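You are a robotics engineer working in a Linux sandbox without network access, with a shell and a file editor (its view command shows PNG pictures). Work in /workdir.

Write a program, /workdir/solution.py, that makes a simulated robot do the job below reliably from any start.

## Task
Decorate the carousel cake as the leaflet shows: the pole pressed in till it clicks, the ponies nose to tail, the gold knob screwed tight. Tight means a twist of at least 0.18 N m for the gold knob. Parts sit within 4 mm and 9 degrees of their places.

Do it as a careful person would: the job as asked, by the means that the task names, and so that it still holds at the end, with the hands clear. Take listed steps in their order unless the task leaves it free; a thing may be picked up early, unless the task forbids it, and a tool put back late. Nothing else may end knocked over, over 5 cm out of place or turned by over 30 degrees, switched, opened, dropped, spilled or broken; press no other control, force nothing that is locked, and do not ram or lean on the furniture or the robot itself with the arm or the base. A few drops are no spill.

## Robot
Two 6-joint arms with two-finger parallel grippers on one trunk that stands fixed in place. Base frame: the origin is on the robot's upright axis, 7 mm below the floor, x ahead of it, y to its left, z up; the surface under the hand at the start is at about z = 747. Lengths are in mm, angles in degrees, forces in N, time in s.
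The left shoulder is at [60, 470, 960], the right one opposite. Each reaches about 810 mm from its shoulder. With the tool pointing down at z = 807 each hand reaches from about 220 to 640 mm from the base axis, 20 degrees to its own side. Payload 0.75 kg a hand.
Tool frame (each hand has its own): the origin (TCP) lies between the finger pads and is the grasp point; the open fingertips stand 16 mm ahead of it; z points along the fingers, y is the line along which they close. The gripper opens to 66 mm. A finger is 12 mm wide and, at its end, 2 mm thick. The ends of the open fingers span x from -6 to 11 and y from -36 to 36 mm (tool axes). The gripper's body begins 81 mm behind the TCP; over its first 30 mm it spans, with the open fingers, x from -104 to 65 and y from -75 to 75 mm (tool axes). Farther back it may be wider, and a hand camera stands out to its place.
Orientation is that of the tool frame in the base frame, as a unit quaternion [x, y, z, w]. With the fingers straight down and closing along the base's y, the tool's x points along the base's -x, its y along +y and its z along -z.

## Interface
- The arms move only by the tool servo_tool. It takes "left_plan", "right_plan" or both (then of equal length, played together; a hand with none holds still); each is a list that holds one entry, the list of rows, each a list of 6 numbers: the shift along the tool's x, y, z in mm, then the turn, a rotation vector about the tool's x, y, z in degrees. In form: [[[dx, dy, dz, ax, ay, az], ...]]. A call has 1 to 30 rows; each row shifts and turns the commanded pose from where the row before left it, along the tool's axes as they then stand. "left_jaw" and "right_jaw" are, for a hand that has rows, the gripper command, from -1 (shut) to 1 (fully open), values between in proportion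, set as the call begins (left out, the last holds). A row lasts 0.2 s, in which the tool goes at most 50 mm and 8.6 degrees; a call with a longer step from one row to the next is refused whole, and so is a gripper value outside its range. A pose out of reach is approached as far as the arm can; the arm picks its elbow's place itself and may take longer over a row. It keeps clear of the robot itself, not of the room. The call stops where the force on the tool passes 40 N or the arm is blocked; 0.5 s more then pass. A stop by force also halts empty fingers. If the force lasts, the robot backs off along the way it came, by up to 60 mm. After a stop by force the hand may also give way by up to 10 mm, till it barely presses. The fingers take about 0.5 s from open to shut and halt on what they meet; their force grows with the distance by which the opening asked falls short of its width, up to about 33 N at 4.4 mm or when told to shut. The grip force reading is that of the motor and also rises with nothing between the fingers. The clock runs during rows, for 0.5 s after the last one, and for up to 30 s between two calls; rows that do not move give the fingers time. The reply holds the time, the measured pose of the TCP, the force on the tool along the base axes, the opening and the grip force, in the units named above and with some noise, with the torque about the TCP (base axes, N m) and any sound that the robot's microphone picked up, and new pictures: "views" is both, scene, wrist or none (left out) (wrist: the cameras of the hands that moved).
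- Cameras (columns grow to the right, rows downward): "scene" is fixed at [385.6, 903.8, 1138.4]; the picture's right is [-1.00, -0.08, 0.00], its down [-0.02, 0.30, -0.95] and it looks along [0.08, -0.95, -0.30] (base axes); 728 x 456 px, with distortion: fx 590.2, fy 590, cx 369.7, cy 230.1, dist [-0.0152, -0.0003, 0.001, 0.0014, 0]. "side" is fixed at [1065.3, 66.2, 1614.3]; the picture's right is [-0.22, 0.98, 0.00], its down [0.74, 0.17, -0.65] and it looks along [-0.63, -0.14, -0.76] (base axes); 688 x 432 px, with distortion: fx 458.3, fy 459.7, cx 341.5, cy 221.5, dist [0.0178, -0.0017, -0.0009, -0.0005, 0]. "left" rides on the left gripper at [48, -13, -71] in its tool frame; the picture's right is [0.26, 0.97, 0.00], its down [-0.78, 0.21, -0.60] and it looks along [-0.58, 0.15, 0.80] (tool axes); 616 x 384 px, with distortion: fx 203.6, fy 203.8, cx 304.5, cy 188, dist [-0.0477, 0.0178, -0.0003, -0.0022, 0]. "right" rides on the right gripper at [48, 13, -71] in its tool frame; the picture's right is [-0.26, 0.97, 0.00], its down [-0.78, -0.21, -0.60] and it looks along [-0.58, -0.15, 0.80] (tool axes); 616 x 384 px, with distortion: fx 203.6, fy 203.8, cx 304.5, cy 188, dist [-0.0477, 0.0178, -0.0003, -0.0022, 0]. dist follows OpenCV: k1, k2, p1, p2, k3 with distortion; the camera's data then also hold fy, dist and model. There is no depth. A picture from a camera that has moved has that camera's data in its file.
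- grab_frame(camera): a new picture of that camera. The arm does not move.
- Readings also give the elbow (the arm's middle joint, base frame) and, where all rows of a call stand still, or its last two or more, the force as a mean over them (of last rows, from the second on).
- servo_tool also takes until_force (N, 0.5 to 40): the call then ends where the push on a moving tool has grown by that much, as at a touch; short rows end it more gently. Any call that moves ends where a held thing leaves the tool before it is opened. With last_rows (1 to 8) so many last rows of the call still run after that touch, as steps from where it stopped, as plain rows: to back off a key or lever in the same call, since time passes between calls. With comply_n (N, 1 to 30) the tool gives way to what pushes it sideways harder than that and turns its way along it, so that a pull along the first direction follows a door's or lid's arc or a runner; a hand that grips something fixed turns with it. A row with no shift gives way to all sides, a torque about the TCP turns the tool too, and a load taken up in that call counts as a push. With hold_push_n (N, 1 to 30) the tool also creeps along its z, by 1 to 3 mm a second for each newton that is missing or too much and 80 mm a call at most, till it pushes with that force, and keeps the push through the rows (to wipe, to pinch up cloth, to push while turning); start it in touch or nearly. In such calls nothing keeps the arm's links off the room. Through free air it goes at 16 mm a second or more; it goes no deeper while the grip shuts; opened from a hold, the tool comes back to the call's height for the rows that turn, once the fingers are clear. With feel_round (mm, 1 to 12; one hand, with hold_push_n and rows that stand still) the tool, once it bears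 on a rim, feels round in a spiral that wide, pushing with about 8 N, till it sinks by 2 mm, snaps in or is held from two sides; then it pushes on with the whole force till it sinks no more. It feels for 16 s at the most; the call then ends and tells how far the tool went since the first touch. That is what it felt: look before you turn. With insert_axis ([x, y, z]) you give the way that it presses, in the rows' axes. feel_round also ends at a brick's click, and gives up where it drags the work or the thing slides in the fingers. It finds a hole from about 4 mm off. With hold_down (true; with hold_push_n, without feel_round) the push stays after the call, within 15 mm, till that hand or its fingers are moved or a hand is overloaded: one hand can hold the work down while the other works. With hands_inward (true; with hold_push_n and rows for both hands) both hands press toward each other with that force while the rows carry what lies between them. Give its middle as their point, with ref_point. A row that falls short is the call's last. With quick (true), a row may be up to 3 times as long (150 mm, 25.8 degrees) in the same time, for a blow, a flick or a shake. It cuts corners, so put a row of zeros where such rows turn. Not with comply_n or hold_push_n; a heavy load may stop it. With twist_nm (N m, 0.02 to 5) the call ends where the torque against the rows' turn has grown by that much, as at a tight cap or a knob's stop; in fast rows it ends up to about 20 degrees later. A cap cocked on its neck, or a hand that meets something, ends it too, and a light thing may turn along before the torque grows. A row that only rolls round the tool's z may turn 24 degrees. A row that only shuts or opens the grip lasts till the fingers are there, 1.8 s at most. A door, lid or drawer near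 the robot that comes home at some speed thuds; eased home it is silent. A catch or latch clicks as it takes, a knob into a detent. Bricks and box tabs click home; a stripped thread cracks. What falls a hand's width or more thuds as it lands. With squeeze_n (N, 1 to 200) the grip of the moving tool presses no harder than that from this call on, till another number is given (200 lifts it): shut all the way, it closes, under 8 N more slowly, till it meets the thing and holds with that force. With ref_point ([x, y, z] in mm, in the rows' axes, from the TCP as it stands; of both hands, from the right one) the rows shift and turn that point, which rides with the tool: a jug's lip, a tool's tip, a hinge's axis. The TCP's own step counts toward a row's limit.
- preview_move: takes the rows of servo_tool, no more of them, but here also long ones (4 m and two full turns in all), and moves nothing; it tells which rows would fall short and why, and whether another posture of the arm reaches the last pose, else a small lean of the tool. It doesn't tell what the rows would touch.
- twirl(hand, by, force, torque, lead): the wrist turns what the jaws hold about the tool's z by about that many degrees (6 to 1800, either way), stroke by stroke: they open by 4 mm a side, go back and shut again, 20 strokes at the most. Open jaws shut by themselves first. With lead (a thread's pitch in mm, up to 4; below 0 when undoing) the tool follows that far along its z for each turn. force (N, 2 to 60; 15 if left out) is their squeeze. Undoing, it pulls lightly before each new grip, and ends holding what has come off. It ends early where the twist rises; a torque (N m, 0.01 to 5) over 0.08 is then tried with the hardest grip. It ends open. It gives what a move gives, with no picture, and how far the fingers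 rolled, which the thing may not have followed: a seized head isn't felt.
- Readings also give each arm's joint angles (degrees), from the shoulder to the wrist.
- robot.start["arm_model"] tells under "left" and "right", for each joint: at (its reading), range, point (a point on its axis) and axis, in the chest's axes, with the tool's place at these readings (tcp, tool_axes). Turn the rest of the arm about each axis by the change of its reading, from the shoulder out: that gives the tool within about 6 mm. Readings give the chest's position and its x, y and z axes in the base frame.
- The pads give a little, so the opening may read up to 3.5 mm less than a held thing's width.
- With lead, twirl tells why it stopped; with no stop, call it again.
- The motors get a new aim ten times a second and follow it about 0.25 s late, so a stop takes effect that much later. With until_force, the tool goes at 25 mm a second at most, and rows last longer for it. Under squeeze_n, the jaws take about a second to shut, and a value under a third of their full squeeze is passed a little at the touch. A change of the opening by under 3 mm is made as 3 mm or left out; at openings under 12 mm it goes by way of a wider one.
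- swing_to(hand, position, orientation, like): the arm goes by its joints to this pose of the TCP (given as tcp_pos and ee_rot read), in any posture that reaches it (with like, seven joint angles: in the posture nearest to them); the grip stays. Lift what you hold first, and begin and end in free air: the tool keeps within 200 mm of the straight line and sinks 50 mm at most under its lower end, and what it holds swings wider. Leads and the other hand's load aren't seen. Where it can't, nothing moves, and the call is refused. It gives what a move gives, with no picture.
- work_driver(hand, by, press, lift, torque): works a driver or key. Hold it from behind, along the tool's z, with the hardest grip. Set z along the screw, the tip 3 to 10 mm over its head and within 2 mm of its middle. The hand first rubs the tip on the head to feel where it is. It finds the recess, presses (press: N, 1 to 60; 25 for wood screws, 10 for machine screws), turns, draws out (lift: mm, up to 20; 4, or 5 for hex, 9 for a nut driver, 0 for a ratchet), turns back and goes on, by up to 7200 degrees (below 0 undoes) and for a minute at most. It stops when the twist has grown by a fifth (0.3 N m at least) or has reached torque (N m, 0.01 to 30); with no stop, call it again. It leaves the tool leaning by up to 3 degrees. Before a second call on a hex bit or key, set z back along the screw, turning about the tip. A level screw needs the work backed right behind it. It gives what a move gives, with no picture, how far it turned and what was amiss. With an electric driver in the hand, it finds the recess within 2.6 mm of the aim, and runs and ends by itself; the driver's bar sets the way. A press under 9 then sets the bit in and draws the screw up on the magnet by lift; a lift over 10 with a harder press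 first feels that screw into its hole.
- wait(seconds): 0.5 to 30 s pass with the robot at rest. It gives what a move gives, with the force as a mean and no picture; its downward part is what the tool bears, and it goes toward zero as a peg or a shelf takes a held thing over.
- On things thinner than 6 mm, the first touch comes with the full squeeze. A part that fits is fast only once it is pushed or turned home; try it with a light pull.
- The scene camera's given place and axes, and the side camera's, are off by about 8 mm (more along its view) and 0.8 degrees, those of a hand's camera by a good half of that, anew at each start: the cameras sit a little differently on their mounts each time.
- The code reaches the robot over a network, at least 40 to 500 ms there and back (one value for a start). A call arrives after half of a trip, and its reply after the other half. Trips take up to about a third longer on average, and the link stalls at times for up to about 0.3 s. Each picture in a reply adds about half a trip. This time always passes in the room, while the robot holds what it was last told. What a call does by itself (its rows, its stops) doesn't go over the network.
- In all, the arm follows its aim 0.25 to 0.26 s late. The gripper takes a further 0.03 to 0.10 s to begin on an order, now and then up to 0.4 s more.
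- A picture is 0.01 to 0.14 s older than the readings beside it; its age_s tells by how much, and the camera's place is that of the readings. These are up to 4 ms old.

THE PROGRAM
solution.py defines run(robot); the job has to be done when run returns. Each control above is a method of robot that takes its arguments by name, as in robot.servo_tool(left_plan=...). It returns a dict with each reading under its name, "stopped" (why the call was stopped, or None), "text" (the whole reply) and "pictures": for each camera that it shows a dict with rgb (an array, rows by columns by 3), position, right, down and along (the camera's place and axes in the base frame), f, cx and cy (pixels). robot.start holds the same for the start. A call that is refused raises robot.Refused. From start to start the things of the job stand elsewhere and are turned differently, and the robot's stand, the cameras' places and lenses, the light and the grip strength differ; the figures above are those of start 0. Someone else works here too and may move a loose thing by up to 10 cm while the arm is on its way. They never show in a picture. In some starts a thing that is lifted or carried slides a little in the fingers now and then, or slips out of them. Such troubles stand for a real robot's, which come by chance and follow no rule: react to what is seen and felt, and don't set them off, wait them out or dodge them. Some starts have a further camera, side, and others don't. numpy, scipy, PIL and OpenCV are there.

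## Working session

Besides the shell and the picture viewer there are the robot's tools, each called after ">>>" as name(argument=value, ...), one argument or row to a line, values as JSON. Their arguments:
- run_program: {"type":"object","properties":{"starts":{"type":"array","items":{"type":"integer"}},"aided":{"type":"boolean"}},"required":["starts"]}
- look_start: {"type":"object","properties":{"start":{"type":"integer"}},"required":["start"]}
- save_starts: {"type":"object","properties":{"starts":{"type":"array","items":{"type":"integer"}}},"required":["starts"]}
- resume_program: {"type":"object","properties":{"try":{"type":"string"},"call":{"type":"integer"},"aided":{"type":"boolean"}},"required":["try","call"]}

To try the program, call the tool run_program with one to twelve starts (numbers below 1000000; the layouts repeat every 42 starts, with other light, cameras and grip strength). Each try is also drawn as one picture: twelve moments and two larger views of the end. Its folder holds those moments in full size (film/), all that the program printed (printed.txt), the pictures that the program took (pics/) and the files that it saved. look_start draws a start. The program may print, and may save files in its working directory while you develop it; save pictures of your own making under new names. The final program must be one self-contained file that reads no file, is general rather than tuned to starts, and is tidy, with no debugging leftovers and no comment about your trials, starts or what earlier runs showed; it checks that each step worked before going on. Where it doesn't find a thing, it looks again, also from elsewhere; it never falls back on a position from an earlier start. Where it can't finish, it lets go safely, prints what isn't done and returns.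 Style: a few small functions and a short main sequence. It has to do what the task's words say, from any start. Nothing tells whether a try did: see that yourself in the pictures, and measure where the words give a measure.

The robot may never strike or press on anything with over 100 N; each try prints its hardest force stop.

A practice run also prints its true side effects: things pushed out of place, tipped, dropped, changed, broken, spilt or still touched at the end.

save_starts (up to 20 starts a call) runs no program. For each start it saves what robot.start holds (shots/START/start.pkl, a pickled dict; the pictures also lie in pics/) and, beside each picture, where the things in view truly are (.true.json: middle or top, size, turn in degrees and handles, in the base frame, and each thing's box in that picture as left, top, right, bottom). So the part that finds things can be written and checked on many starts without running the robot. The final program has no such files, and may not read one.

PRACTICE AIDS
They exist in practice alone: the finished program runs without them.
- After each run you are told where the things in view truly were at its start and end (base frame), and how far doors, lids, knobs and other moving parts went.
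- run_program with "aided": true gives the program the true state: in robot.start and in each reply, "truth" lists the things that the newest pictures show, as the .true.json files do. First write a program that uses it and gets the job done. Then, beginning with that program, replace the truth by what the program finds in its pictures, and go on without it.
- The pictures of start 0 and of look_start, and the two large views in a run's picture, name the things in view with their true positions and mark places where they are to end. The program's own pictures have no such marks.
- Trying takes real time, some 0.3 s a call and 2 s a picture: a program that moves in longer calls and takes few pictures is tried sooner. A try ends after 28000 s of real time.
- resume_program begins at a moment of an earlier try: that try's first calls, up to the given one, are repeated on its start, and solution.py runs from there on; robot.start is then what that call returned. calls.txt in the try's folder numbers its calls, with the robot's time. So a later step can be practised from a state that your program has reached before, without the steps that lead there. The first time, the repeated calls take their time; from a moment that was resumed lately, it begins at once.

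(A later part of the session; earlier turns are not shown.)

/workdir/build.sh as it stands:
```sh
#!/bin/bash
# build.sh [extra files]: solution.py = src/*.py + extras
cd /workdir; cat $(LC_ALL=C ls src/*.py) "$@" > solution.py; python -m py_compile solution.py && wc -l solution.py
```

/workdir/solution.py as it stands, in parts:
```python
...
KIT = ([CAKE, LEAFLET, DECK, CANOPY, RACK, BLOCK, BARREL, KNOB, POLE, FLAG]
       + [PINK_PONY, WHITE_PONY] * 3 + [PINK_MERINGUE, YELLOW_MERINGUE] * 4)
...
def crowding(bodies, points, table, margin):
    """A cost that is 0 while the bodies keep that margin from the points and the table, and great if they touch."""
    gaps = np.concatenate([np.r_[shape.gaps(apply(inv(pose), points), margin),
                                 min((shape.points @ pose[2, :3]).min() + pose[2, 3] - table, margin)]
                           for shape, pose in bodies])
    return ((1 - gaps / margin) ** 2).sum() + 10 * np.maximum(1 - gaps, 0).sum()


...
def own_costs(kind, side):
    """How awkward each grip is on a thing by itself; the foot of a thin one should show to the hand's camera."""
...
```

```bash
cd /workdir && cat src/g_*.py src/h_*.py
```

```text
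# ---------------------------------------------------------------- planning

PAD = np.array([2.25, 0.0, 11.0])
SPARE, HOPELESS, TURN_STEP = 10, 25, 7.5
AZIMUTHS, LEANS = np.arange(0, 360, TURN_STEP), np.arange(-21, 71, 7)


def crowding(bodies, points, table, margin):
    """A cost that is 0 while the bodies keep that margin from the points and the table, and great if they touch."""
    gaps = np.concatenate([np.r_[shape.gaps(apply(inv(pose), points), margin),
                                 min((shape.points @ pose[2, :3]).min() + pose[2, 3] - table, margin)]
                           for shape, pose in bodies])
    return ((1 - gaps / margin) ** 2).sum() + 10 * np.maximum(1 - gaps, 0).sum()


def strain(joints):
    """A cost for joint angles near or past their limits."""
    margin = joint_margin(joints)
    return np.where(margin < 0, np.inf, (np.maximum(20 - margin, 0) / 12) ** 2 + (joints[..., 3] / 150) ** 2)


@lru_cache(maxsize=None)
def grips_on(kind):
    """The tool's poses in the frame of a gripped thing, by height, lean and azimuth."""
    return np.array([[shift(z=height + 5 * cos(lean) + 5 * abs(sin(lean))) @ pointing(AZIMUTHS, lean) @ shift(*-PAD)
                      for lean in LEANS] for height in kind.grips])


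@lru_cache(maxsize=None)
def own_costs(kind, side):
    """How awkward each grip is on a thing by itself; the foot of a thin one should show to the hand's camera."""
    grips, hand = grips_on(kind), hand_shape(kind.width + SPARE, side)
    costs = [crowding([(hand, grip)], kind.shape.cloud, -np.inf, 12) for grip in grips.reshape(-1, 4, 4)]
    if not kind.stands:
        eyes = grips.reshape(-1, 4, 4)[:, :3] @ [48, -13 * side, -71, 1]
        costs += 2.0 * np.array([kind.shape.cast(eye, unit(3 * UP - eye)[None])[0][0] < norm(eye) - 18 for eye in eyes])
    rank = np.arange(len(grips))[:, None, None]
    return np.reshape(costs, grips.shape[:3]) - min(costs) + ((LEANS[:, None] - 15) / 60) ** 2 + 0.2 * rank


def place_costs(scene, arm, thing, pose, rise):
    """How awkward each grip is for the arm, with the thing at that pose and risen above it."""
    tools, points = pose @ grips_on(thing.kind), scene.cloud(thing)
    joints, points = arm.solve(tools), points[norm(points - pose[:3, 3], axis=1) < 400]
    costs = np.maximum(strain(joints), strain(arm.solve(shift(z=rise) @ tools)))
    for index in zip(*np.nonzero(costs + own_costs(thing.kind, arm.side) < HOPELESS)):
        costs[index] += crowding(arm.bodies(joints[index], thing.kind.width + SPARE), points, scene.table, 12)
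    return costs


def obstacles(scene, arm):
    other = scene.other(arm)
    return np.concatenate([scene.cloud(arm.held)] + [apply(pose, shape.cloud)
                                                     for shape, pose in other.bodies(other.joints, other.opening)])


def travel(scene, arm, goal, opening=None):
    """Go to these joint angles by the route that keeps the hand and its load best clear of everything."""
    points, width = obstacles(scene, arm), opening or arm.opening

    def raised(joints, height):
        tool = arm.tool_at(joints)
        joints = arm.solve_nearest(shift(z=max(scene.table + height - tool[2, 3], 0)) @ tool, 600)
        return np.clip(joints, JOINT_LOW - 3, JOINT_HIGH + 3)

    def cost(route):
        total = 0
        for start, end in zip([arm.joints] + route, route):
            for joints in stretch(start, end, 20, 8):
                load = [(arm.held.kind.shape, arm.tool_at(joints) @ arm.grip)] if arm.held else []
                total += 0.02 + crowding(arm.bodies(joints, width) + load, points, scene.table, 30)
        return total

    routes = [[raised(arm.joints, height), *detour, raised(goal, height), goal]
              for height in (130, 190, 250, 310, 370, 430) for detour in ([], [raised(HOME, height)])]
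    arm.sweep(min([[goal]] + routes, key=cost), **(arm.jaw(opening) if opening else {}))


def free_spots(scene, thing):
    """Poses on the table, clear of everything else, at which a thing can change hands."""
    room = KDTree(scene.cloud(thing)[:, :2]).query(scene.spots[:, :2])[0] - thing.kind.shape.size[0] / 2
    spots, room = scene.spots[room > 12], room[room > 12]
    spans = np.array([norm((spots - arm.stand[:3, 3])[:, :2], axis=1) for arm in scene.arms])
    best = {(np.max(spans + [[bias], [-bias]], axis=0) - 2 * np.minimum(room, 60)).argmin() for bias in (-70, 0, 70)}
    return [upright(spots[index]) for index in best]


def move_costs(costs, own, station, yaw):
    """From a station and yaw of the thing: the cost of one move, by arm, end station, end yaw and grip.

    A move within a station turns the thing where it stands, so the grip must suit every yaw on the way.
    """
    ends, half = costs + 1, len(AZIMUTHS) // 2
    ahead, behind = np.split(np.roll(costs[:, station], -yaw, 1), [half], axis=1)
    arcs = [np.maximum.accumulate(ahead, 1), np.maximum.accumulate(behind[:, ::-1], 1)[:, ::-1]]
    ends[:, station] = np.roll(np.concatenate(arcs, 1) + abs(wrap(AZIMUTHS))[:, None] / 200, yaw, 1)
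    return ends + (own + costs[:, station, yaw] + 1.5)[:, None, None]


def best_moves(scene, thing, stations, goal):
    """The least cost of moving a thing from the first station (base, pose) to the goal, and the first move."""
    kind, yaws = thing.kind, range(len(AZIMUTHS))
    own = np.array([own_costs(kind, arm.side).ravel() for arm in scene.arms], np.float32)
    costs = [[place_costs(scene, arm, thing, pose, kind.depth + 6 if number == goal else 25)
              for number, (_, pose) in enumerate(stations)] for arm in scene.arms]
    costs = np.stack([np.roll(costs, -yaw, -1).reshape(2, len(stations), -1) for yaw in yaws], 2).astype(np.float32)
    steps = np.array([[move_costs(costs, own, station, yaw).min((0, 3)) for yaw in yaws]
                      for station in range(len(stations))])
    remaining = np.full(steps.shape[:2], np.inf)
    remaining[goal, AZIMUTHS % (kind.period or TURN_STEP) == 0] = 0
    for _ in range(3):
        remaining = np.minimum(remaining, (steps + remaining).min((2, 3)))
    yaw = round(yaw_of(inv(stations[0][1]) @ thing.pose) / TURN_STEP)
    total = move_costs(costs, own, 0, yaw) + remaining[..., None]
    arm, station, yaw, grip = np.unravel_index(total.argmin(), total.shape)
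    base, pose = stations[station]
    return total.min(), (scene.arms[arm], grips_on(kind).reshape(-1, 4, 4)[grip], base, pose @ turn("z", AZIMUTHS[yaw]))


def next_move(scene, thing, base, goal, relays):
    """Arm, grip, base and pose for the next move of a thing on its way to the goal."""
    arrived = norm(thing.place - goal[:3, 3]) < 4 and tilt_of(thing.pose) < 9
    stations = [(thing.base, thing.pose)] * (not arrived) + [(base, goal)]
    cost, move = best_moves(scene, thing, stations, len(stations) - 1)
    if cost > 7 and thing.kind.stands:
        spots = [(scene.ground, spot) for spot in free_spots(scene, thing)]
        spots += [(base, base.pose @ seat) for seat in relays]
        cost, move = best_moves(scene, thing, stations + spots, len(stations) - 1)
    if cost > 2 * HOPELESS:
        raise Trouble(f"no hand can bring the {thing.kind.name} to its place")
    return move
```

```bash
cd /workdir && cat src/i_*.py src/j_*.py
```

```text
# ---------------------------------------------------------------- handling

STILL = np.zeros(6)
BACKED_OFF = shift(z=-40)


def park(scene, arm):
    if abs(arm.joints - HOME).max() > 5:
        travel(scene, arm, HOME)


def sits(thing, pose):
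    """Whether a thing is at this pose, as nearly as the job asks."""
    error, period = inv(pose) @ thing.pose, thing.kind.period
    return norm(error[:3, 3]) < 3.5 and tilt_of(error) < 8.5 and abs(wrap(yaw_of(error), period or 1)) < 5


def check(scene, thing, views, stray=1.5):
    """See a thing, and correct its pose."""
    level = thing.kind not in HOLES and thing.base is scene.ground and tilt_of(thing.pose) < 10
    if level:
        scene.move(thing, upright(thing.place, yaw_of(thing.pose)))
    lean, spin = 0 if level else 1.2, 3 * bool(thing.kind.period or tilt_of(thing.pose) > 10)
    if thing.kind is DECK and thing.base is scene[POLE]:
        seen = follow_deck(scene, views)
    else:
        seen = scene.locate(thing, views, [stray, stray, 0.7, lean, lean, spin])
    if not seen:
        raise Trouble(f"the {thing.kind.name} is not where it should be")


def reach_for(scene, arm, thing, grip):
    """Bring the open fingers round a thing, looking at it on the way."""
    park(scene, scene.other(arm))
    travel(scene, arm, arm.solve_nearest(thing.pose @ grip @ BACKED_OFF), thing.kind.width + SPARE + 2)
    check(scene, thing, [scene.look(arm)], 2)
    arm.settle(arm.tool_at(arm.solve_nearest(thing.pose @ grip @ shift(z=-20))), 2.5, PAD)
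    arm.settle(thing.pose @ grip, 1, PAD)


def gripped(arm, thing):
    return -4 < arm.opening - thing.kind.width < 2


def grasp(arm, thing):
    arm.send([STILL], squeeze_n=thing.kind.squeeze, **arm.jaw(0))
    if not gripped(arm, thing):
        raise Trouble(f"the fingers missed the {thing.kind.name}")
    arm.held, arm.grip = thing, inv(arm.tool) @ thing.pose


def release(scene, arm, thing):
    """Open the fingers and draw them back from the thing."""
    if arm.held:
        scene.move(thing, arm.tool @ arm.grip)
    arm.held = None
    arm.follow([arm.joints] * 2, **arm.jaw(max(arm.opening, thing.kind.width + SPARE)))
    arm.glide(arm.tool @ BACKED_OFF, 8)


def swivel(arm, angle, **options):
    """Turn the held thing about its own axis."""
    pose = arm.tool @ arm.grip
    angles = np.linspace(0, angle, int(abs(angle) / 4) + 2)[1:]
    arm.follow([arm.solve_nearest(pose @ turn("z", part) @ inv(arm.grip)) for part in angles], **options)


def look_ahead(scene, arm, base, mouth, grip):
    """See from two sides where the base is, before a wide thing in the hand hides it."""
    views = []
    for angle in (-40 * arm.side, 0):
        travel(scene, arm, arm.solve_nearest(mouth @ upright(20 * UP, angle) @ grip, 595), 66)
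        views.append(scene.look(arm))
    check(scene, base, views)


def aim(scene, arm, base):
    """See how the held thing lies in the fingers, and where the base is."""
    thing, views = arm.held, [scene.look(arm)]
    pads = upright(apply(arm.tool, PAD), yaw_of(arm.tool @ turn("z", 90)))
    if not scene.locate(thing, views, [1.5, 1, 0.7, 1.5, 1.5, 3 * bool(thing.kind.period)], pads):
        raise Trouble(f"the {thing.kind.name} is not as it was in the fingers")
    arm.grip = inv(arm.tool) @ thing.pose
    if base is not scene.ground and not thing.kind.wide:
        check(scene, base, views)


def lower(arm, goal, pushes):
    """Lower the held thing to a pose, pushing a little harder at each try. Gives how far it stays above."""
    for push in pushes:
        arm.glide(goal @ inv(arm.grip), 3, push=push)
        gap = (inv(goal) @ arm.tool @ arm.grip)[2, 3]
        if gap < 1:
            break
    return gap


def set_down(scene, arm, base, seat):
    """Carry the held thing over its seat on the base and lower it there."""
    thing, pushes = arm.held, (0.5, 1.5, 2.5)
    depth = 0 if base is scene.ground else thing.kind.depth

    def above(height):
        return shift(z=height) @ base.pose @ seat if base is scene.ground else base.pose @ seat @ shift(z=height)

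    def hover(height, tolerance):
        goal = above(depth + height) @ inv(arm.grip)
        if norm((goal - arm.tool)[:2, 3]) > 30:
            raise Trouble(f"the place for the {thing.kind.name} has moved")
        arm.settle(goal, tolerance, arm.grip[:3, 3])

    thing.base = None
    arm.glide(shift(z=35) @ arm.tool, 8)
    travel(scene, arm, arm.solve_nearest(above(depth + 20) @ inv(arm.grip)))
    for _ in range(4):
        hover(12, 3)
        aim(scene, arm, base)
        hover(4, 0.9)
        if lower(arm, above(max(depth - 9, 0)), pushes) < 2.5:
            break
        arm.glide(shift(z=15) @ arm.tool, 1.5)
        arm.send([STILL] * 25)
    else:
        raise Trouble(f"the {thing.kind.name} does not go into its place")
    thing.base = base
    for height in np.arange(0, depth - 9, 20)[::-1]:
        lower(arm, above(height), pushes)


def look_round(scene):
    """Look over the table till everything that is not built in is seen again, where it was or elsewhere."""
    for aside in (0, 50, -50):
        views = []
        for arm in scene.arms:
            park(scene, scene.other(arm))
            for joints in lookouts(arm, aside, 70 * (scene[POLE].base is scene[CAKE])):
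                travel(scene, arm, joints, 66)
                views.append(scene.look(arm))
        for thing in scene.things[1:]:
            if not thing.lost:
                try:
                    check(scene, thing, views)
                except Trouble:
                    thing.lost = thing.base is scene.ground or not scene.on(thing) and not thing.done
        lost = search(scene, views)
        if not lost:
            return
    raise Trouble(f"the {lost[0].kind.name} is nowhere to be seen")


def move(scene, arm, thing, grip, base, pose, fasten):
    """Take a thing and set it at a pose on the base. If that fails, put it back and draw the hand clear."""
    origin, seat = (thing.base, inv(thing.base.pose) @ thing.pose), inv(base.pose) @ pose
    stays = norm(pose[:3, 3] - thing.place) < 4 and tilt_of(inv(pose) @ thing.pose) < 9
    park(scene, scene.other(arm))
    if thing.kind.wide and base is not scene.ground and not stays:
        look_ahead(scene, arm, base, pose @ shift(z=thing.kind.depth), grip)
    try:
        reach_for(scene, arm, thing, grip)
        grasp(arm, thing)
        if stays:
            swivel(arm, yaw_of(inv(thing.pose) @ pose))
        else:
            set_down(scene, arm, base, seat)
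        if fasten:
            fasten(arm)
    except Trouble:
        if thing.base is None and gripped(arm, thing):
            set_down(scene, arm, *origin)
        raise
    finally:
        release(scene, arm, thing)
        if thing.base is None:
            thing.base, thing.pose = base, base.pose @ seat
    views = [scene.look(arm)]
    if base.kind in (CAKE, DECK):
        check(scene, base, views)
    check(scene, thing, views)


def bring(scene, thing, base, seat, relays=(), fasten=None):
    """Move a thing, in as many moves as it takes, till it is seen at its seat on the base."""
    for _ in range(8):
        arm, grip, holder, pose = next_move(scene, thing, base, base.pose @ seat, relays)
        try:
            move(scene, arm, thing, grip, holder, pose, holder is base and fasten)
        except Trouble as trouble:
            print(f"Looking again: {trouble}.")
            look_round(scene)
        thing.done = sits(thing, base.pose @ seat)
        if thing.done:
            return
    raise Trouble(f"the {thing.kind.name} is not in its place")


# ---------------------------------------------------------------- the job

def spans(scene, points):
    """The level distances of the points from the two shoulders."""
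    return np.array([norm((points - arm.stand[:3, 3])[..., :2], axis=-1) for arm in scene.arms])


def slide_cake(scene, cost):
    """Slide the cake, its socket caged between the open fingers, to the free place where the cost is least."""
    cake = scene[CAKE]
    ways = np.mgrid[-170:171:5, -80:81:5, 0:1].reshape(3, -1).T
    ways = ways[abs(ways[:, 1]) <= 0.6 * abs(ways[:, 0])]
    others = KDTree(scene.cloud(cake, *scene.on(cake))[:, :2])
    room = np.min([others.query((cake.place + share * ways)[:, :2])[0] for share in (0.25, 0.5, 0.75, 1)], axis=0) - 142
    way = ways[np.argmin(cost(cake.place + ways) + 20 * np.maximum(14 - room, 0) + 0.05 * norm(ways, axis=1))]
    if norm(way) < 10:
        return
    start = upright(cake.place, atan2(way[1], way[0]))
    costs = np.array([own_costs(CAKE, arm.side) + place_costs(scene, arm, cake, start, 25)
                      + place_costs(scene, arm, cake, shift(*way) @ start, 25) for arm in scene.arms])
    costs[..., AZIMUTHS % 180 != 90] = np.inf
    number, *index = np.unravel_index(costs.argmin(), costs.shape)
    arm, grip = scene.arms[number], inv(cake.pose) @ start @ grips_on(CAKE)[tuple(index)]
    reach_for(scene, arm, cake, grip)
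    for part in [*np.linspace(0 * way, way + 6 * unit(way), int(norm(way) / 20) + 2)[1:], way]:
        arm.glide(shift(*part) @ cake.pose @ grip, 5)
    scene.move(cake, shift(*way) @ cake.pose)
    arm.glide(arm.tool @ BACKED_OFF, 8)
    arm.glide(shift(z=100) @ arm.tool)
    if not scene.locate(cake, [scene.look(arm)], [4, 4, 0.5, 0, 0, 3]):
        raise Trouble("the cake did not slide")


def set_meringues(scene):
    cake = scene[CAKE]
    home = cake.place

    def fill(rings, relays=()):
        for ring in rings:
            loose = [thing for thing in scene.things
                     if thing.kind is (YELLOW_MERINGUE, PINK_MERINGUE)[ring % 2] and not thing.done]
            meringue = min(loose, key=lambda thing: norm(thing.place - home + [200, 0, 0]))
            bring(scene, meringue, cake, shift(*RINGS[ring]), [shift(*RINGS[relay]) for relay in relays])

    fill((4, 5))
    slide_cake(scene, lambda places: sum(np.maximum(spans(scene, places + RINGS[ring]).min(0), 570) for ring in (0, 7)))
    fill((0, 7, 1, 6), relays=(2, 3))
    slide_cake(scene, lambda places: spans(scene, places).max(0) + 100 * np.maximum(norm(places - home, axis=1) - 36, 0))
    fill((2, 3))


def press_home(arm):
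    """Press the held pole down, harder and harder, till it clicks."""
    start = arm.tool
    for push in range(6, 40, 4):
        if "snap" not in arm.heard:
            arm.glide(shift(z=(arm.tool - start)[2, 3]) @ start, push=push)
    arm.follow([arm.joints], push=0.1)


def set_pole(scene):
    for _ in range(3):
        bring(scene, scene[POLE], scene[CAKE], shift(z=68), fasten=press_home)
        if any("snap" in arm.heard for arm in scene.arms):
            scene[POLE].pose = scene[CAKE].pose @ shift(z=68)
            return
    raise Trouble("the pole did not click")


def set_deck(scene):
    bring(scene, scene[DECK], scene[POLE], shift(z=34))


def set_barrel(scene):
    bring(scene, scene[BARREL], scene[POLE], shift(z=50))


def set_ponies(scene):
    for socket in (0, 1, 5, 2, 4, 3):
        loose = [thing for thing in scene.things if thing.kind is (WHITE_PONY, PINK_PONY)[socket % 2] and not thing.done]
        pony = min(loose, key=lambda thing: spans(scene, thing.place).min())
        bring(scene, pony, scene[DECK], upright(SOCKETS[socket], 60 * socket + 90))


def set_canopy(scene):
    bring(scene, scene[CANOPY], scene[POLE], upright(122 * UP, 22.5))


def longest_stroke(scene, knob):
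    """The arm, the grip and the angle of the longest clockwise turn that a hand can give the knob."""
    costs = np.array([own_costs(KNOB, arm.side) + place_costs(scene, arm, knob, knob.pose, 10) for arm in scene.arms])
    steps = np.cumprod([np.roll(costs < 3.5, step, -1) for step in range(len(AZIMUTHS))], axis=0).sum(0)
    number, *index = np.unravel_index(steps.argmax(), steps.shape)
    return scene.arms[number], grips_on(KNOB)[tuple(index)], (steps.max() - 1) * TURN_STEP


def turn_knob(scene):
    """Give the knob one stroke. True if it ends with the twist asked for, or with the whole carousel turning along."""
    knob, canopy = scene[KNOB], scene[CANOPY]
    knob.pose, firm = upright(knob.place), False
    arm, grip, angle = longest_stroke(scene, knob)
    try:
        reach_for(scene, arm, knob, grip)
        knob.pose = upright(knob.place)
        grasp(arm, knob)
        for part in np.diff(np.linspace(0, angle, int(angle / 55) + 2)):
            before = canopy.pose
            swivel(arm, -part, push=1.5, twist_nm=0.22)
            scene.locate(canopy, [scene.look(arm)], [1.5, 1.5, 0.5, 0.3, 0.3, 6])
            firm = bool(arm.reply["stopped"]) or abs(yaw_of(inv(before) @ canopy.pose)) > 5
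            if firm:
                break
    finally:
        release(scene, arm, knob)
    return firm


def screw_knob(scene):
    knob, firm_strokes = scene[KNOB], 0
    bring(scene, knob, scene[CANOPY], shift(z=41))
    for _ in range(50):
        try:
            firm_strokes = firm_strokes + 1 if turn_knob(scene) else 0
        except Trouble as trouble:
            print(f"Looking again: {trouble}.")
            look_round(scene)
        if firm_strokes >= 2 and norm(knob.place - scene[CANOPY].place) < 38:
            return
    raise Trouble("the knob does not get tight")


def set_flag(scene):
    scene[KNOB].pose = upright(scene[KNOB].place, yaw_of(scene[CAKE].pose))
    bring(scene, scene[FLAG], scene[KNOB], upright(13.5 * UP, -90))


def find_parts(scene):
    if search(scene, survey(scene.arms)):
        look_round(scene)


def run(robot):
    scene = Scene([Arm(robot, "left", 1), Arm(robot, "right", -1)])
    steps = [find_parts, set_meringues, set_pole, set_deck, set_barrel, set_ponies, set_canopy, screw_knob, set_flag]
    try:
        while steps:
            steps[0](scene)
            steps.pop(0)
        print("The cake is decorated.")
    except (Trouble, robot.Refused) as trouble:
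        print(f"Stopped: {trouble}. Not done:", ", ".join(step.__name__.replace("_", " ") for step in steps))
    for arm in scene.arms:
        with suppress(Trouble, robot.Refused):
            park(scene, arm)
```

```bash
cd /workdir && cat dev/hook.py; cat dev/ed.py; cat lg; cat dev/show.py
```

```text
import pickle,time,os,sys
np.set_printoptions(precision=2,suppress=True,linewidth=200)
LOG=open('log.txt','w',buffering=1);T0=time.time();CALLS=[0];PANELS=[]
KINDS={k.name:k for k in list(globals().values()) if isinstance(k,Kind)}
_SW=swivel;_RUN=run;SEEN=[];TRUE=[0]
def log(*a): print('[%d]'%CALLS[0],*a,file=LOG)
class Proxy:
    def __init__(s,robot): s.r=robot;s.start=robot.start
    def __getattr__(s,name):
        def call(**kw):
            r=getattr(s.r,name)(**kw);CALLS[0]+=1
            extra={k:v for k,v in r.items() if k not in s.start and 'mean force' not in k and 'allow a turn' not in k and k not in('taken','truth')}
            if extra or r['stopped']: log('REPLY',name,extra,r['stopped'])
            if r.get('truth'):
                t=[(x['name'].split()[-1],*[int(c) for c in x['centre']],int(x['yaw']),x['tilt']) for x in r['truth'] if x['centre'][2]>825]
                if t!=TRUE[0]: log('TRUTH',t);TRUE[0]=t
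            return r
        return call
def save_state(scene,**more):
    T=scene.things;ix=lambda t:None if t is None else T.index(t)
    pickle.dump(dict(calls=CALLS[0],table=scene.table,things=[(t.kind.name,t.pose,ix(t.base)) for t in T],done=[t.done for t in T],more=more,extra={k:v for k,v in vars(scene).items() if k not in('arms','things','table','views','ground')},arms=[(a.faults,a.tips,a.command,a.mount,ix(a.held),a.grip) for a in scene.arms]),open(f'state_{CALLS[0]}.pkl','wb'));log('STATE saved','%.0fs'%(time.time()-T0))
def load_state(robot,f):
    D=pickle.load(open(f,'rb'));st=dict(robot.r.wait(seconds=.5));st['pictures']=pickle.load(open('/workdir/shots/0/start.pkl','rb'))['pictures'];robot.start=st
    scene=Scene([Arm(robot,'left',1),Arm(robot,'right',-1)]);scene.table=D['table'];CALLS[0]=D['calls']+1;vars(scene).update(D['extra'])
    T=scene.things=[Thing(KINDS[n],p) for n,p,_ in D['things']]
    for t,(_,_,b) in zip(T,D['things']): t.base=None if b is None else T[b]
    for a,x in zip(scene.arms,D['arms']): a.faults,a.tips,a.command,a.mount,h,a.grip=x;a.command=a.command+a.reading*(a.command[2]<10);a.held=None if h is None else T[h]
    for t,d in zip(T,D.get('done',[])): t.done=d
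    scene.ground=T[0];return scene
def overlay(view,body,others,table,label,size=300):
    s,p=body;o=Outline(view,s,p,others,table);px=view.project(apply(p,s.points));px=np.clip(px,0,view.rgb.shape[1::-1])
    c=(px.min(0)+px.max(0))/2;half=np.ptp(px,axis=0).max()/2+14;k=size/2/half
    im=cv2.warpAffine(view.rgb[...,::-1],np.array([[-k,0,size/2+k*c[0]],[0,-k,size/2+k*c[1]]]),(size,size),flags=cv2.INTER_CUBIC)
    if len(o.points):
        off,cl,_=o.measure(p,2)
        for a,ok in zip(o.pixels(p),(cl>.15)&(abs(off)<1.3)): cv2.circle(im,tuple(((size/2-k*(a-c))*4).round().astype(int)),3,(0,255,0) if ok else (255,0,255),-1,cv2.LINE_AA,2)
    cv2.putText(im,label,(3,14),0,.45,(0,0,0),3);cv2.putText(im,label,(3,14),0,.45,(0,255,255));return im
def _locate(self,thing,views,spread,frame=None):
    before=thing.pose;others=self.bodies(thing);snap=[(t.kind.name,t.pose) for t in self.things];ok=_L(self,thing,views,spread,frame);pose,seen=LAST[0]
    log('  locate',thing.kind.name,len(views),'seen %.2f'%seen,'' if ok else 'FAILED','d',(pose-before)[:3,3],'dtilt %.1f'%tilt_of(inv(before)@pose),'at',pose[:3,3],'tilt %.1f yaw %.1f'%(tilt_of(pose),yaw_of(pose)))
    os.makedirs('fit',exist_ok=True);n=f'fit/{CALLS[0]:04d}_{len(os.listdir("fit")):04d}'
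    for k,v in enumerate(views[:2]*(len(views)<4)): cv2.imwrite(f'{n}_{k}.jpg',overlay(v,(thing.kind.shape,pose),others,self.table,'%d %s %.2f'%(CALLS[0],thing.kind.name,seen)))
    pickle.dump((snap,self.things.index(thing),[getattr(v,'n',None) for v in views],spread,frame,self.table),open(n+'.pkl','wb'))
    return ok
_L=Scene.locate;Scene.locate=_locate;LAST=[0];_F=fit_shape
def fit_shape(*a): LAST[0]=_F(*a);SEEN.append(LAST[0][1]);return LAST[0]
_K=Scene.look
def _look(self,arm):
    v=_K(self,arm);v.n=CALLS[0];os.makedirs('view',exist_ok=True);o=self.other(arm)
    cv2.imwrite(f'view/{v.n:04d}.png',v.rgb[::-1,::-1,::-1]);pickle.dump((v.focus,v.centre,v.lens,v.pose,[p for _,p in v.blockers],arm.opening,o.opening,o.side),open(f'view/{v.n:04d}.pkl','wb'));return v
Scene.look=_look

def wrap_fn(name,after):
    f=globals()[name]
    def g(*a,**k):
        r=f(*a,**k);after(r,*a,**k);return r
    globals()[name]=g
wrap_fn('best_moves',lambda r,S,t,st,g:log('PLAN',t.kind.name,len(st),'cost %.1f'%r[0],r[1][0].name,'lean %.0f h %.0f'%(180-tilt_of(r[1][1]),apply(r[1][1],PAD)[2]),'from',t.place.round(),'to',r[1][2].kind.name,r[1][3][:3,3].round(),'turn %.0f'%yaw_of(inv(t.pose)@r[1][3])))
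wrap_fn('bring',lambda r,S,*a,**k:save_state(S))
wrap_fn('slide_cake',lambda r,S,*a:(log('CAKE at',S[CAKE].place),save_state(S)))
wrap_fn('grasp',lambda r,a,t:log('  grasp opening',a.opening))
wrap_fn('sits',lambda r,t,p:log('  sits',r,to_row(inv(p)@t.pose)))
def _settle(self,goal,tol,point=(0,0,0)):
    c=CALLS[0];IN[0]=1;_S(self,goal,tol,point);IN[0]=0;log('  settle',tol,'calls',CALLS[0]-c,'err',apply(self.tool,point)-apply(goal,point))
_S=Arm.settle;Arm.settle=_settle;IN=[0]
def _glide(self,goal,*a,**k):
    _G(self,goal,*a,**k);p=self.grip[:3,3] if self.held else PAD
    if not IN[0]: log('  glide',k,'err',apply(self.tool,p)-apply(goal,p),'F',self.reply[self.name+'_force'],'open',self.opening)
_G=Arm.glide;Arm.glide=_glide
def _try(self,thing,base,poses,*a):
    SEEN.clear();p=thing.pose;was=thing.lost;r=_BF(self,thing,base,poses,*a);log('FOUND' if was else '  follow',thing.kind.name,r,np.sort(SEEN)[::-1][:2],thing.place,'tilt %.1f yaw %.1f'%(tilt_of(thing.pose),yaw_of(thing.pose)));return r
_BF=Scene.try_poses;Scene.try_poses=_try
def _trouble(self,msg): log('TROUBLE',msg);Exception.__init__(self,msg)
Trouble.__init__=_trouble
wrap_fn('find_parts',lambda r,S:save_state(S))
wrap_fn('look_round',lambda r,S:save_state(S))
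wrap_fn('screw_knob',lambda r,S:save_state(S))
wrap_fn('follow_deck',lambda r,S,v:log('  deck yaw %.1f'%yaw_of(S[DECK].pose)))
wrap_fn('longest_stroke',lambda r,*a:log('STROKE',r[0].name,'lean %.0f'%(180-tilt_of(r[1])),r[2]))
wrap_fn('turn_knob',lambda r,S:log('  firm',r))
def swivel(arm,angle,**o):
    p=arm.tool@arm.grip;_SW(arm,angle,**o);log('  swivel %.0f of %.0f'%(yaw_of(inv(p)@arm.tool@arm.grip),angle),'T',arm.reply[arm.name+'_wrist_torque'][2],arm.opening)
def run(robot):
    import resource
    try: _RUN(Proxy(robot))
    finally: log('END %.0fs cpu %.0f mem %d'%(time.time()-T0,time.process_time(),resource.getrusage(0).ru_maxrss/1000))
def sub(p,a,b):
    import glob;p=glob.glob('/workdir/'+p)[0];s=open(p).read();assert s.count(a)==1,(p,a,s.count(a));open(p,'w').write(s.replace(a,b))
#!/bin/bash
# lg RUN [from] [to] [grep -v pattern]
awk -F'[][]' -v a=${2:-0} -v b=${3:-99999} '$2>=a && $2<=b' /workdir/runs/$1/log.txt | grep -Ev "${4:-FOUND}" | sed -E 's/ +/ /g; s/\[ /[/g; s/ \]/]/g; s/([0-9]\.[0-9])[0-9]+([] ])/\1\2/g' | cut -c1-150
import sys,glob,cv2,numpy as np;sys.path.insert(0,'/workdir')
from dev.plot import sheet
run,what=glob.glob(f'/workdir/runs/{sys.argv[1]}')[0],sys.argv[2];R=[[int(x) for x in a.split('-')] for a in sys.argv[3:]]
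F=[f for f in sorted(glob.glob(f'{run}/{what}/*.[jp][pn]g')) if any(r[0]<=int(f.split('/')[-1][:4])<=r[-1] for r in R)];P=[]
for f in F:
    im=cv2.imread(f)
    if what=='view': cv2.putText(im,f[-8:-4],(3,14),0,.5,(0,255,255))
    P.append(im)
print(len(P));sheet(P[:24 if what=='fit' else 9],min(len(P),6 if what=='fit' else 3),'/workdir/tmp/a.png')
```

```bash
cd /workdir && python - <<'E'
from dev.ed import sub
sub('src/g_*',"    costs = [crowding([(hand, grip)], kind.shape.cloud, -np.inf, 12) for grip in grips.reshape(-1, 4, 4)]\n","    costs = np.array([crowding([(hand, grip)], kind.shape.cloud, -np.inf, 12) for grip in grips.reshape(-1, 4, 4)])\n")
sub('dev/hook.py',"s.r=robot;s.start=robot.start\n","s.r=robot;s.start=robot.start;s.Refused=robot.Refused\n")
E
./build.sh dev/hook.py; ./build.sh; python -m pyflakes solution.py 2>&1 | head; cd tmp && python - <<'E'
import sys,time;sys.path.insert(0,'/workdir')
t=time.time()
from solution import *
print(time.time()-t)
for k in set(KIT):
    if k.grips:
        t=time.time();c=own_costs(k,1);print(k.name,c.shape,(c<2).sum(),round(time.time()-t,1))
E
cd ..; ./build.sh dev/hook.py; df -h /workdir | tail -1; du -sh runs; free -m
```

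```text
1550 solution.py
1462 solution.py
python3.13: No module named pyflakes
0.8617351055145264
pink meringue (1, 14, 48) 672 0.1
yellow meringue (1, 14, 48) 672 0.0
cake (1, 14, 48) 576 0.1
deck (1, 14, 48) 552 0.1
flag (1, 14, 48) 220 0.1
white pony (1, 14, 48) 486 0.1
pole (1, 14, 48) 288 0.1
canopy (1, 14, 48) 672 0.1
barrel (2, 14, 48) 1344 0.1
knob (1, 14, 48) 672 0.1
pink pony (1, 14, 48) 486 0.1
1550 solution.py
/dev/vda        252G  2.6G   79G   4% /
778M	runs
               total        used        free      shared  buff/cache   available
Mem:            3984         381        3549          13         276        3603
Swap:              0           0           0
```

>>> run_program(
  starts=[12,13,14],
  aided=true,
)

```text
start 12: the program ran to its end; ended at 2189 s after 1052 calls; force stops 0; side effects: none; picture: runs/033_start12/film.png
truly, at the start (base frame, mm): carousel ring cake middle [487.0, 26.0, 792.0], turned -92.0 degrees; carousel deck middle [544.0, 300.0, 756.0], turned -90.0 degrees; carousel barrel middle [378.0, -285.0, 783.0], turned 63.0 degrees; white sugar pony middle [560.0, -171.0, 792.0], turned -91.0 degrees; pink sugar pony middle [502.0, -248.0, 792.0], turned -91.0 degrees; white sugar pony middle [556.0, -327.0, 792.0], turned -91.0 degrees; pink sugar pony middle [558.0, -249.0, 792.0], turned -91.0 degrees; white sugar pony middle [500.0, -326.0, 792.0], turned -91.0 degrees; pink sugar pony middle [504.0, -170.0, 792.0], turned -91.0 degrees; striped canopy middle [345.0, 308.0, 766.0], turned -88.0 degrees; blue flag middle [558.0, 445.0, 779.0], turned -83.0 degrees; pink meringue middle [338.0, -347.0, 762.0], turned -42.0 degrees; yellow meringue middle [492.0, -468.0, 762.0], turned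 80.0 degrees; pink meringue middle [352.0, -148.0, 762.0], turned -83.0 degrees; yellow meringue middle [405.0, -147.0, 762.0], turned 92.0 degrees; pink meringue middle [275.0, -434.0, 762.0], turned -81.0 degrees
truly, at the end (base frame, mm): carousel ring cake middle [454.0, 22.0, 792.0], turned -92.0 degrees; carousel deck middle [454.0, 22.0, 858.0], turned 178.0 degrees; carousel barrel middle [454.0, 22.0, 902.0], turned -154.0 degrees; white sugar pony middle [552.0, -174.0, 792.0], turned -91.0 degrees; pink sugar pony middle [497.0, -252.0, 792.0], turned -91.0 degrees; white sugar pony middle [550.0, -330.0, 792.0], turned -91.0 degrees; pink sugar pony middle [551.0, -252.0, 792.0], turned -91.0 degrees; white sugar pony middle [484.0, -26.0, 893.0], turned 27.0 degrees; pink sugar pony middle [497.0, -174.0, 792.0], turned -91.0 degrees; striped canopy middle [345.0, 308.0, 766.0], turned -88.0 degrees; blue flag middle [558.0, 445.0, 779.0], turned -83.0 degrees; pink meringue middle [505.0, 134.0, 774.0], turned -27.0 degrees; yellow meringue middle [412.0, 136.0, 774.0], turned -19.0 degrees; pink meringue middle [403.0, -90.0, 774.0], turned 174.0 degrees; yellow meringue middle [570.0, 64.0, 774.0], turned -55.0 degrees; pink meringue middle [343.0, 73.0, 774.0], turned -174.0 degrees
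Looking again: the pole is not where it should be.
Looking again: the place for the pink pony has moved.
Looking again: the place for the pink pony has moved.
Looking again: the place for the pink pony has moved.
Looking again: the place for the pink pony has moved.
Looking again: the place for the pink pony has moved.
Looking again: the place for the pink pony has moved.
Looking again: the place for the pink pony has moved.
Looking again: the place for the pink pony has moved.
Stopped: the pink pony is not in its place. Not done: set ponies, set canopy, g, set flag

start 13: the program ran to its end; ended at 1687 s after 924 calls; force stops 0; side effects: fair barrel on the floor; fair canopy on the floor; picture: runs/033_start13/film.png
truly, at the start (base frame, mm): carousel ring cake middle [494.0, 36.0, 793.0], turned 179.0 degrees; carousel deck middle [589.0, 289.0, 756.0], turned -100.0 degrees; carousel barrel middle [298.0, -441.0, 784.0], turned -21.0 degrees; white sugar pony middle [556.0, -187.0, 793.0], turned -95.0 degrees; pink sugar pony middle [493.0, -260.0, 793.0], turned -95.0 degrees; white sugar pony middle [543.0, -342.0, 793.0], turned -95.0 degrees; pink sugar pony middle [549.0, -265.0, 793.0], turned -95.0 degrees; white sugar pony middle [487.0, -338.0, 793.0], turned -95.0 degrees; pink sugar pony middle [500.0, -182.0, 793.0], turned -95.0 degrees; striped canopy middle [352.0, 285.0, 766.0], turned -89.0 degrees; blue flag middle [703.0, 402.0, 779.0], turned -92.0 degrees; pink meringue middle [322.0, 151.0, 762.0], turned 99.0 degrees; yellow meringue middle [327.0, -236.0, 762.0], turned 130.0 degrees; pink meringue middle [396.0, -364.0, 762.0], turned 17.0 degrees; yellow meringue middle [408.0, -234.0, 762.0], turned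 -128.0 degrees; pink meringue middle [422.0, -294.0, 762.0], turned -146.0 degrees
truly, at the end (base frame, mm): 
Looking again: the yellow meringue is not where it should be.
Looking again: the cake is not where it should be.
Looking again: the cake is not where it should be.
Looking again: the cake is not where it should be.
Looking again: the pink meringue is not where it should be.
Looking again: the yellow meringue is not where it should be.
Looking again: the pole is not where it should be.
Stopped: the canopy is nowhere to be seen. Not done: set barrel, set ponies, set canopy, g, set flag

start 14: the program ran to its end; ended at 467 s after 230 calls; force stops 0; side effects: fair meringue on the floor; picture: runs/033_start14/film.png
truly, at the start (base frame, mm): carousel ring cake middle [460.0, -101.0, 777.0], turned -95.0 degrees; carousel deck middle [530.0, 154.0, 741.0], turned -82.0 degrees; carousel barrel middle [419.0, -557.0, 768.0], turned -46.0 degrees; white sugar pony middle [498.0, -307.0, 777.0], turned -96.0 degrees; pink sugar pony middle [433.0, -378.0, 777.0], turned -96.0 degrees; white sugar pony middle [480.0, -462.0, 777.0], turned -96.0 degrees; pink sugar pony middle [489.0, -384.0, 777.0], turned -96.0 degrees; white sugar pony middle [425.0, -456.0, 777.0], turned -96.0 degrees; pink sugar pony middle [442.0, -301.0, 777.0], turned -96.0 degrees; striped canopy middle [338.0, 197.0, 750.0], turned -87.0 degrees; blue flag middle [537.0, 284.0, 764.0], turned -116.0 degrees; pink meringue middle [279.0, -389.0, 747.0], turned -69.0 degrees; yellow meringue middle [562.0, -301.0, 747.0], turned 73.0 degrees; pink meringue middle [368.0, -276.0, 747.0], turned 0.0 degrees; yellow meringue middle [339.0, -365.0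, 747.0], turned -42.0 degrees; pink meringue middle [290.0, -504.0, 747.0], turned -28.0 degrees
truly, at the end (base frame, mm): carousel ring cake middle [345.0, -107.0, 777.0], turned -96.0 degrees; carousel deck middle [530.0, 154.0, 741.0], turned -82.0 degrees; carousel barrel middle [419.0, -557.0, 768.0], turned -46.0 degrees; white sugar pony middle [498.0, -307.0, 777.0], turned -96.0 degrees; pink sugar pony middle [433.0, -378.0, 777.0], turned -96.0 degrees; white sugar pony middle [480.0, -462.0, 777.0], turned -96.0 degrees; pink sugar pony middle [489.0, -384.0, 777.0], turned -96.0 degrees; white sugar pony middle [425.0, -456.0, 777.0], turned -96.0 degrees; pink sugar pony middle [442.0, -301.0, 777.0], turned -96.0 degrees; striped canopy middle [338.0, 197.0, 750.0], turned -87.0 degrees; blue flag middle [537.0, 284.0, 764.0], turned -116.0 degrees; pink meringue middle [219.0, -320.0, 747.0], turned -72.0 degrees; yellow meringue middle [562.0, -301.0, 747.0], turned 73.0 degrees; pink meringue middle [368.0, -276.0, 747.0], turned 0.0 degrees; yellow meringue middle [228.0, -142.0, 759.0], turned -137.0 degrees; pink meringue middle [290.0, -504.0, 747.0], turned -28.0 degrees
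Looking again: the yellow meringue is not where it should be.
Stopped: the yellow meringue is nowhere to be seen. Not done: set meringues, set pole, set deck, set barrel, set ponies, set canopy, g, set flag
```

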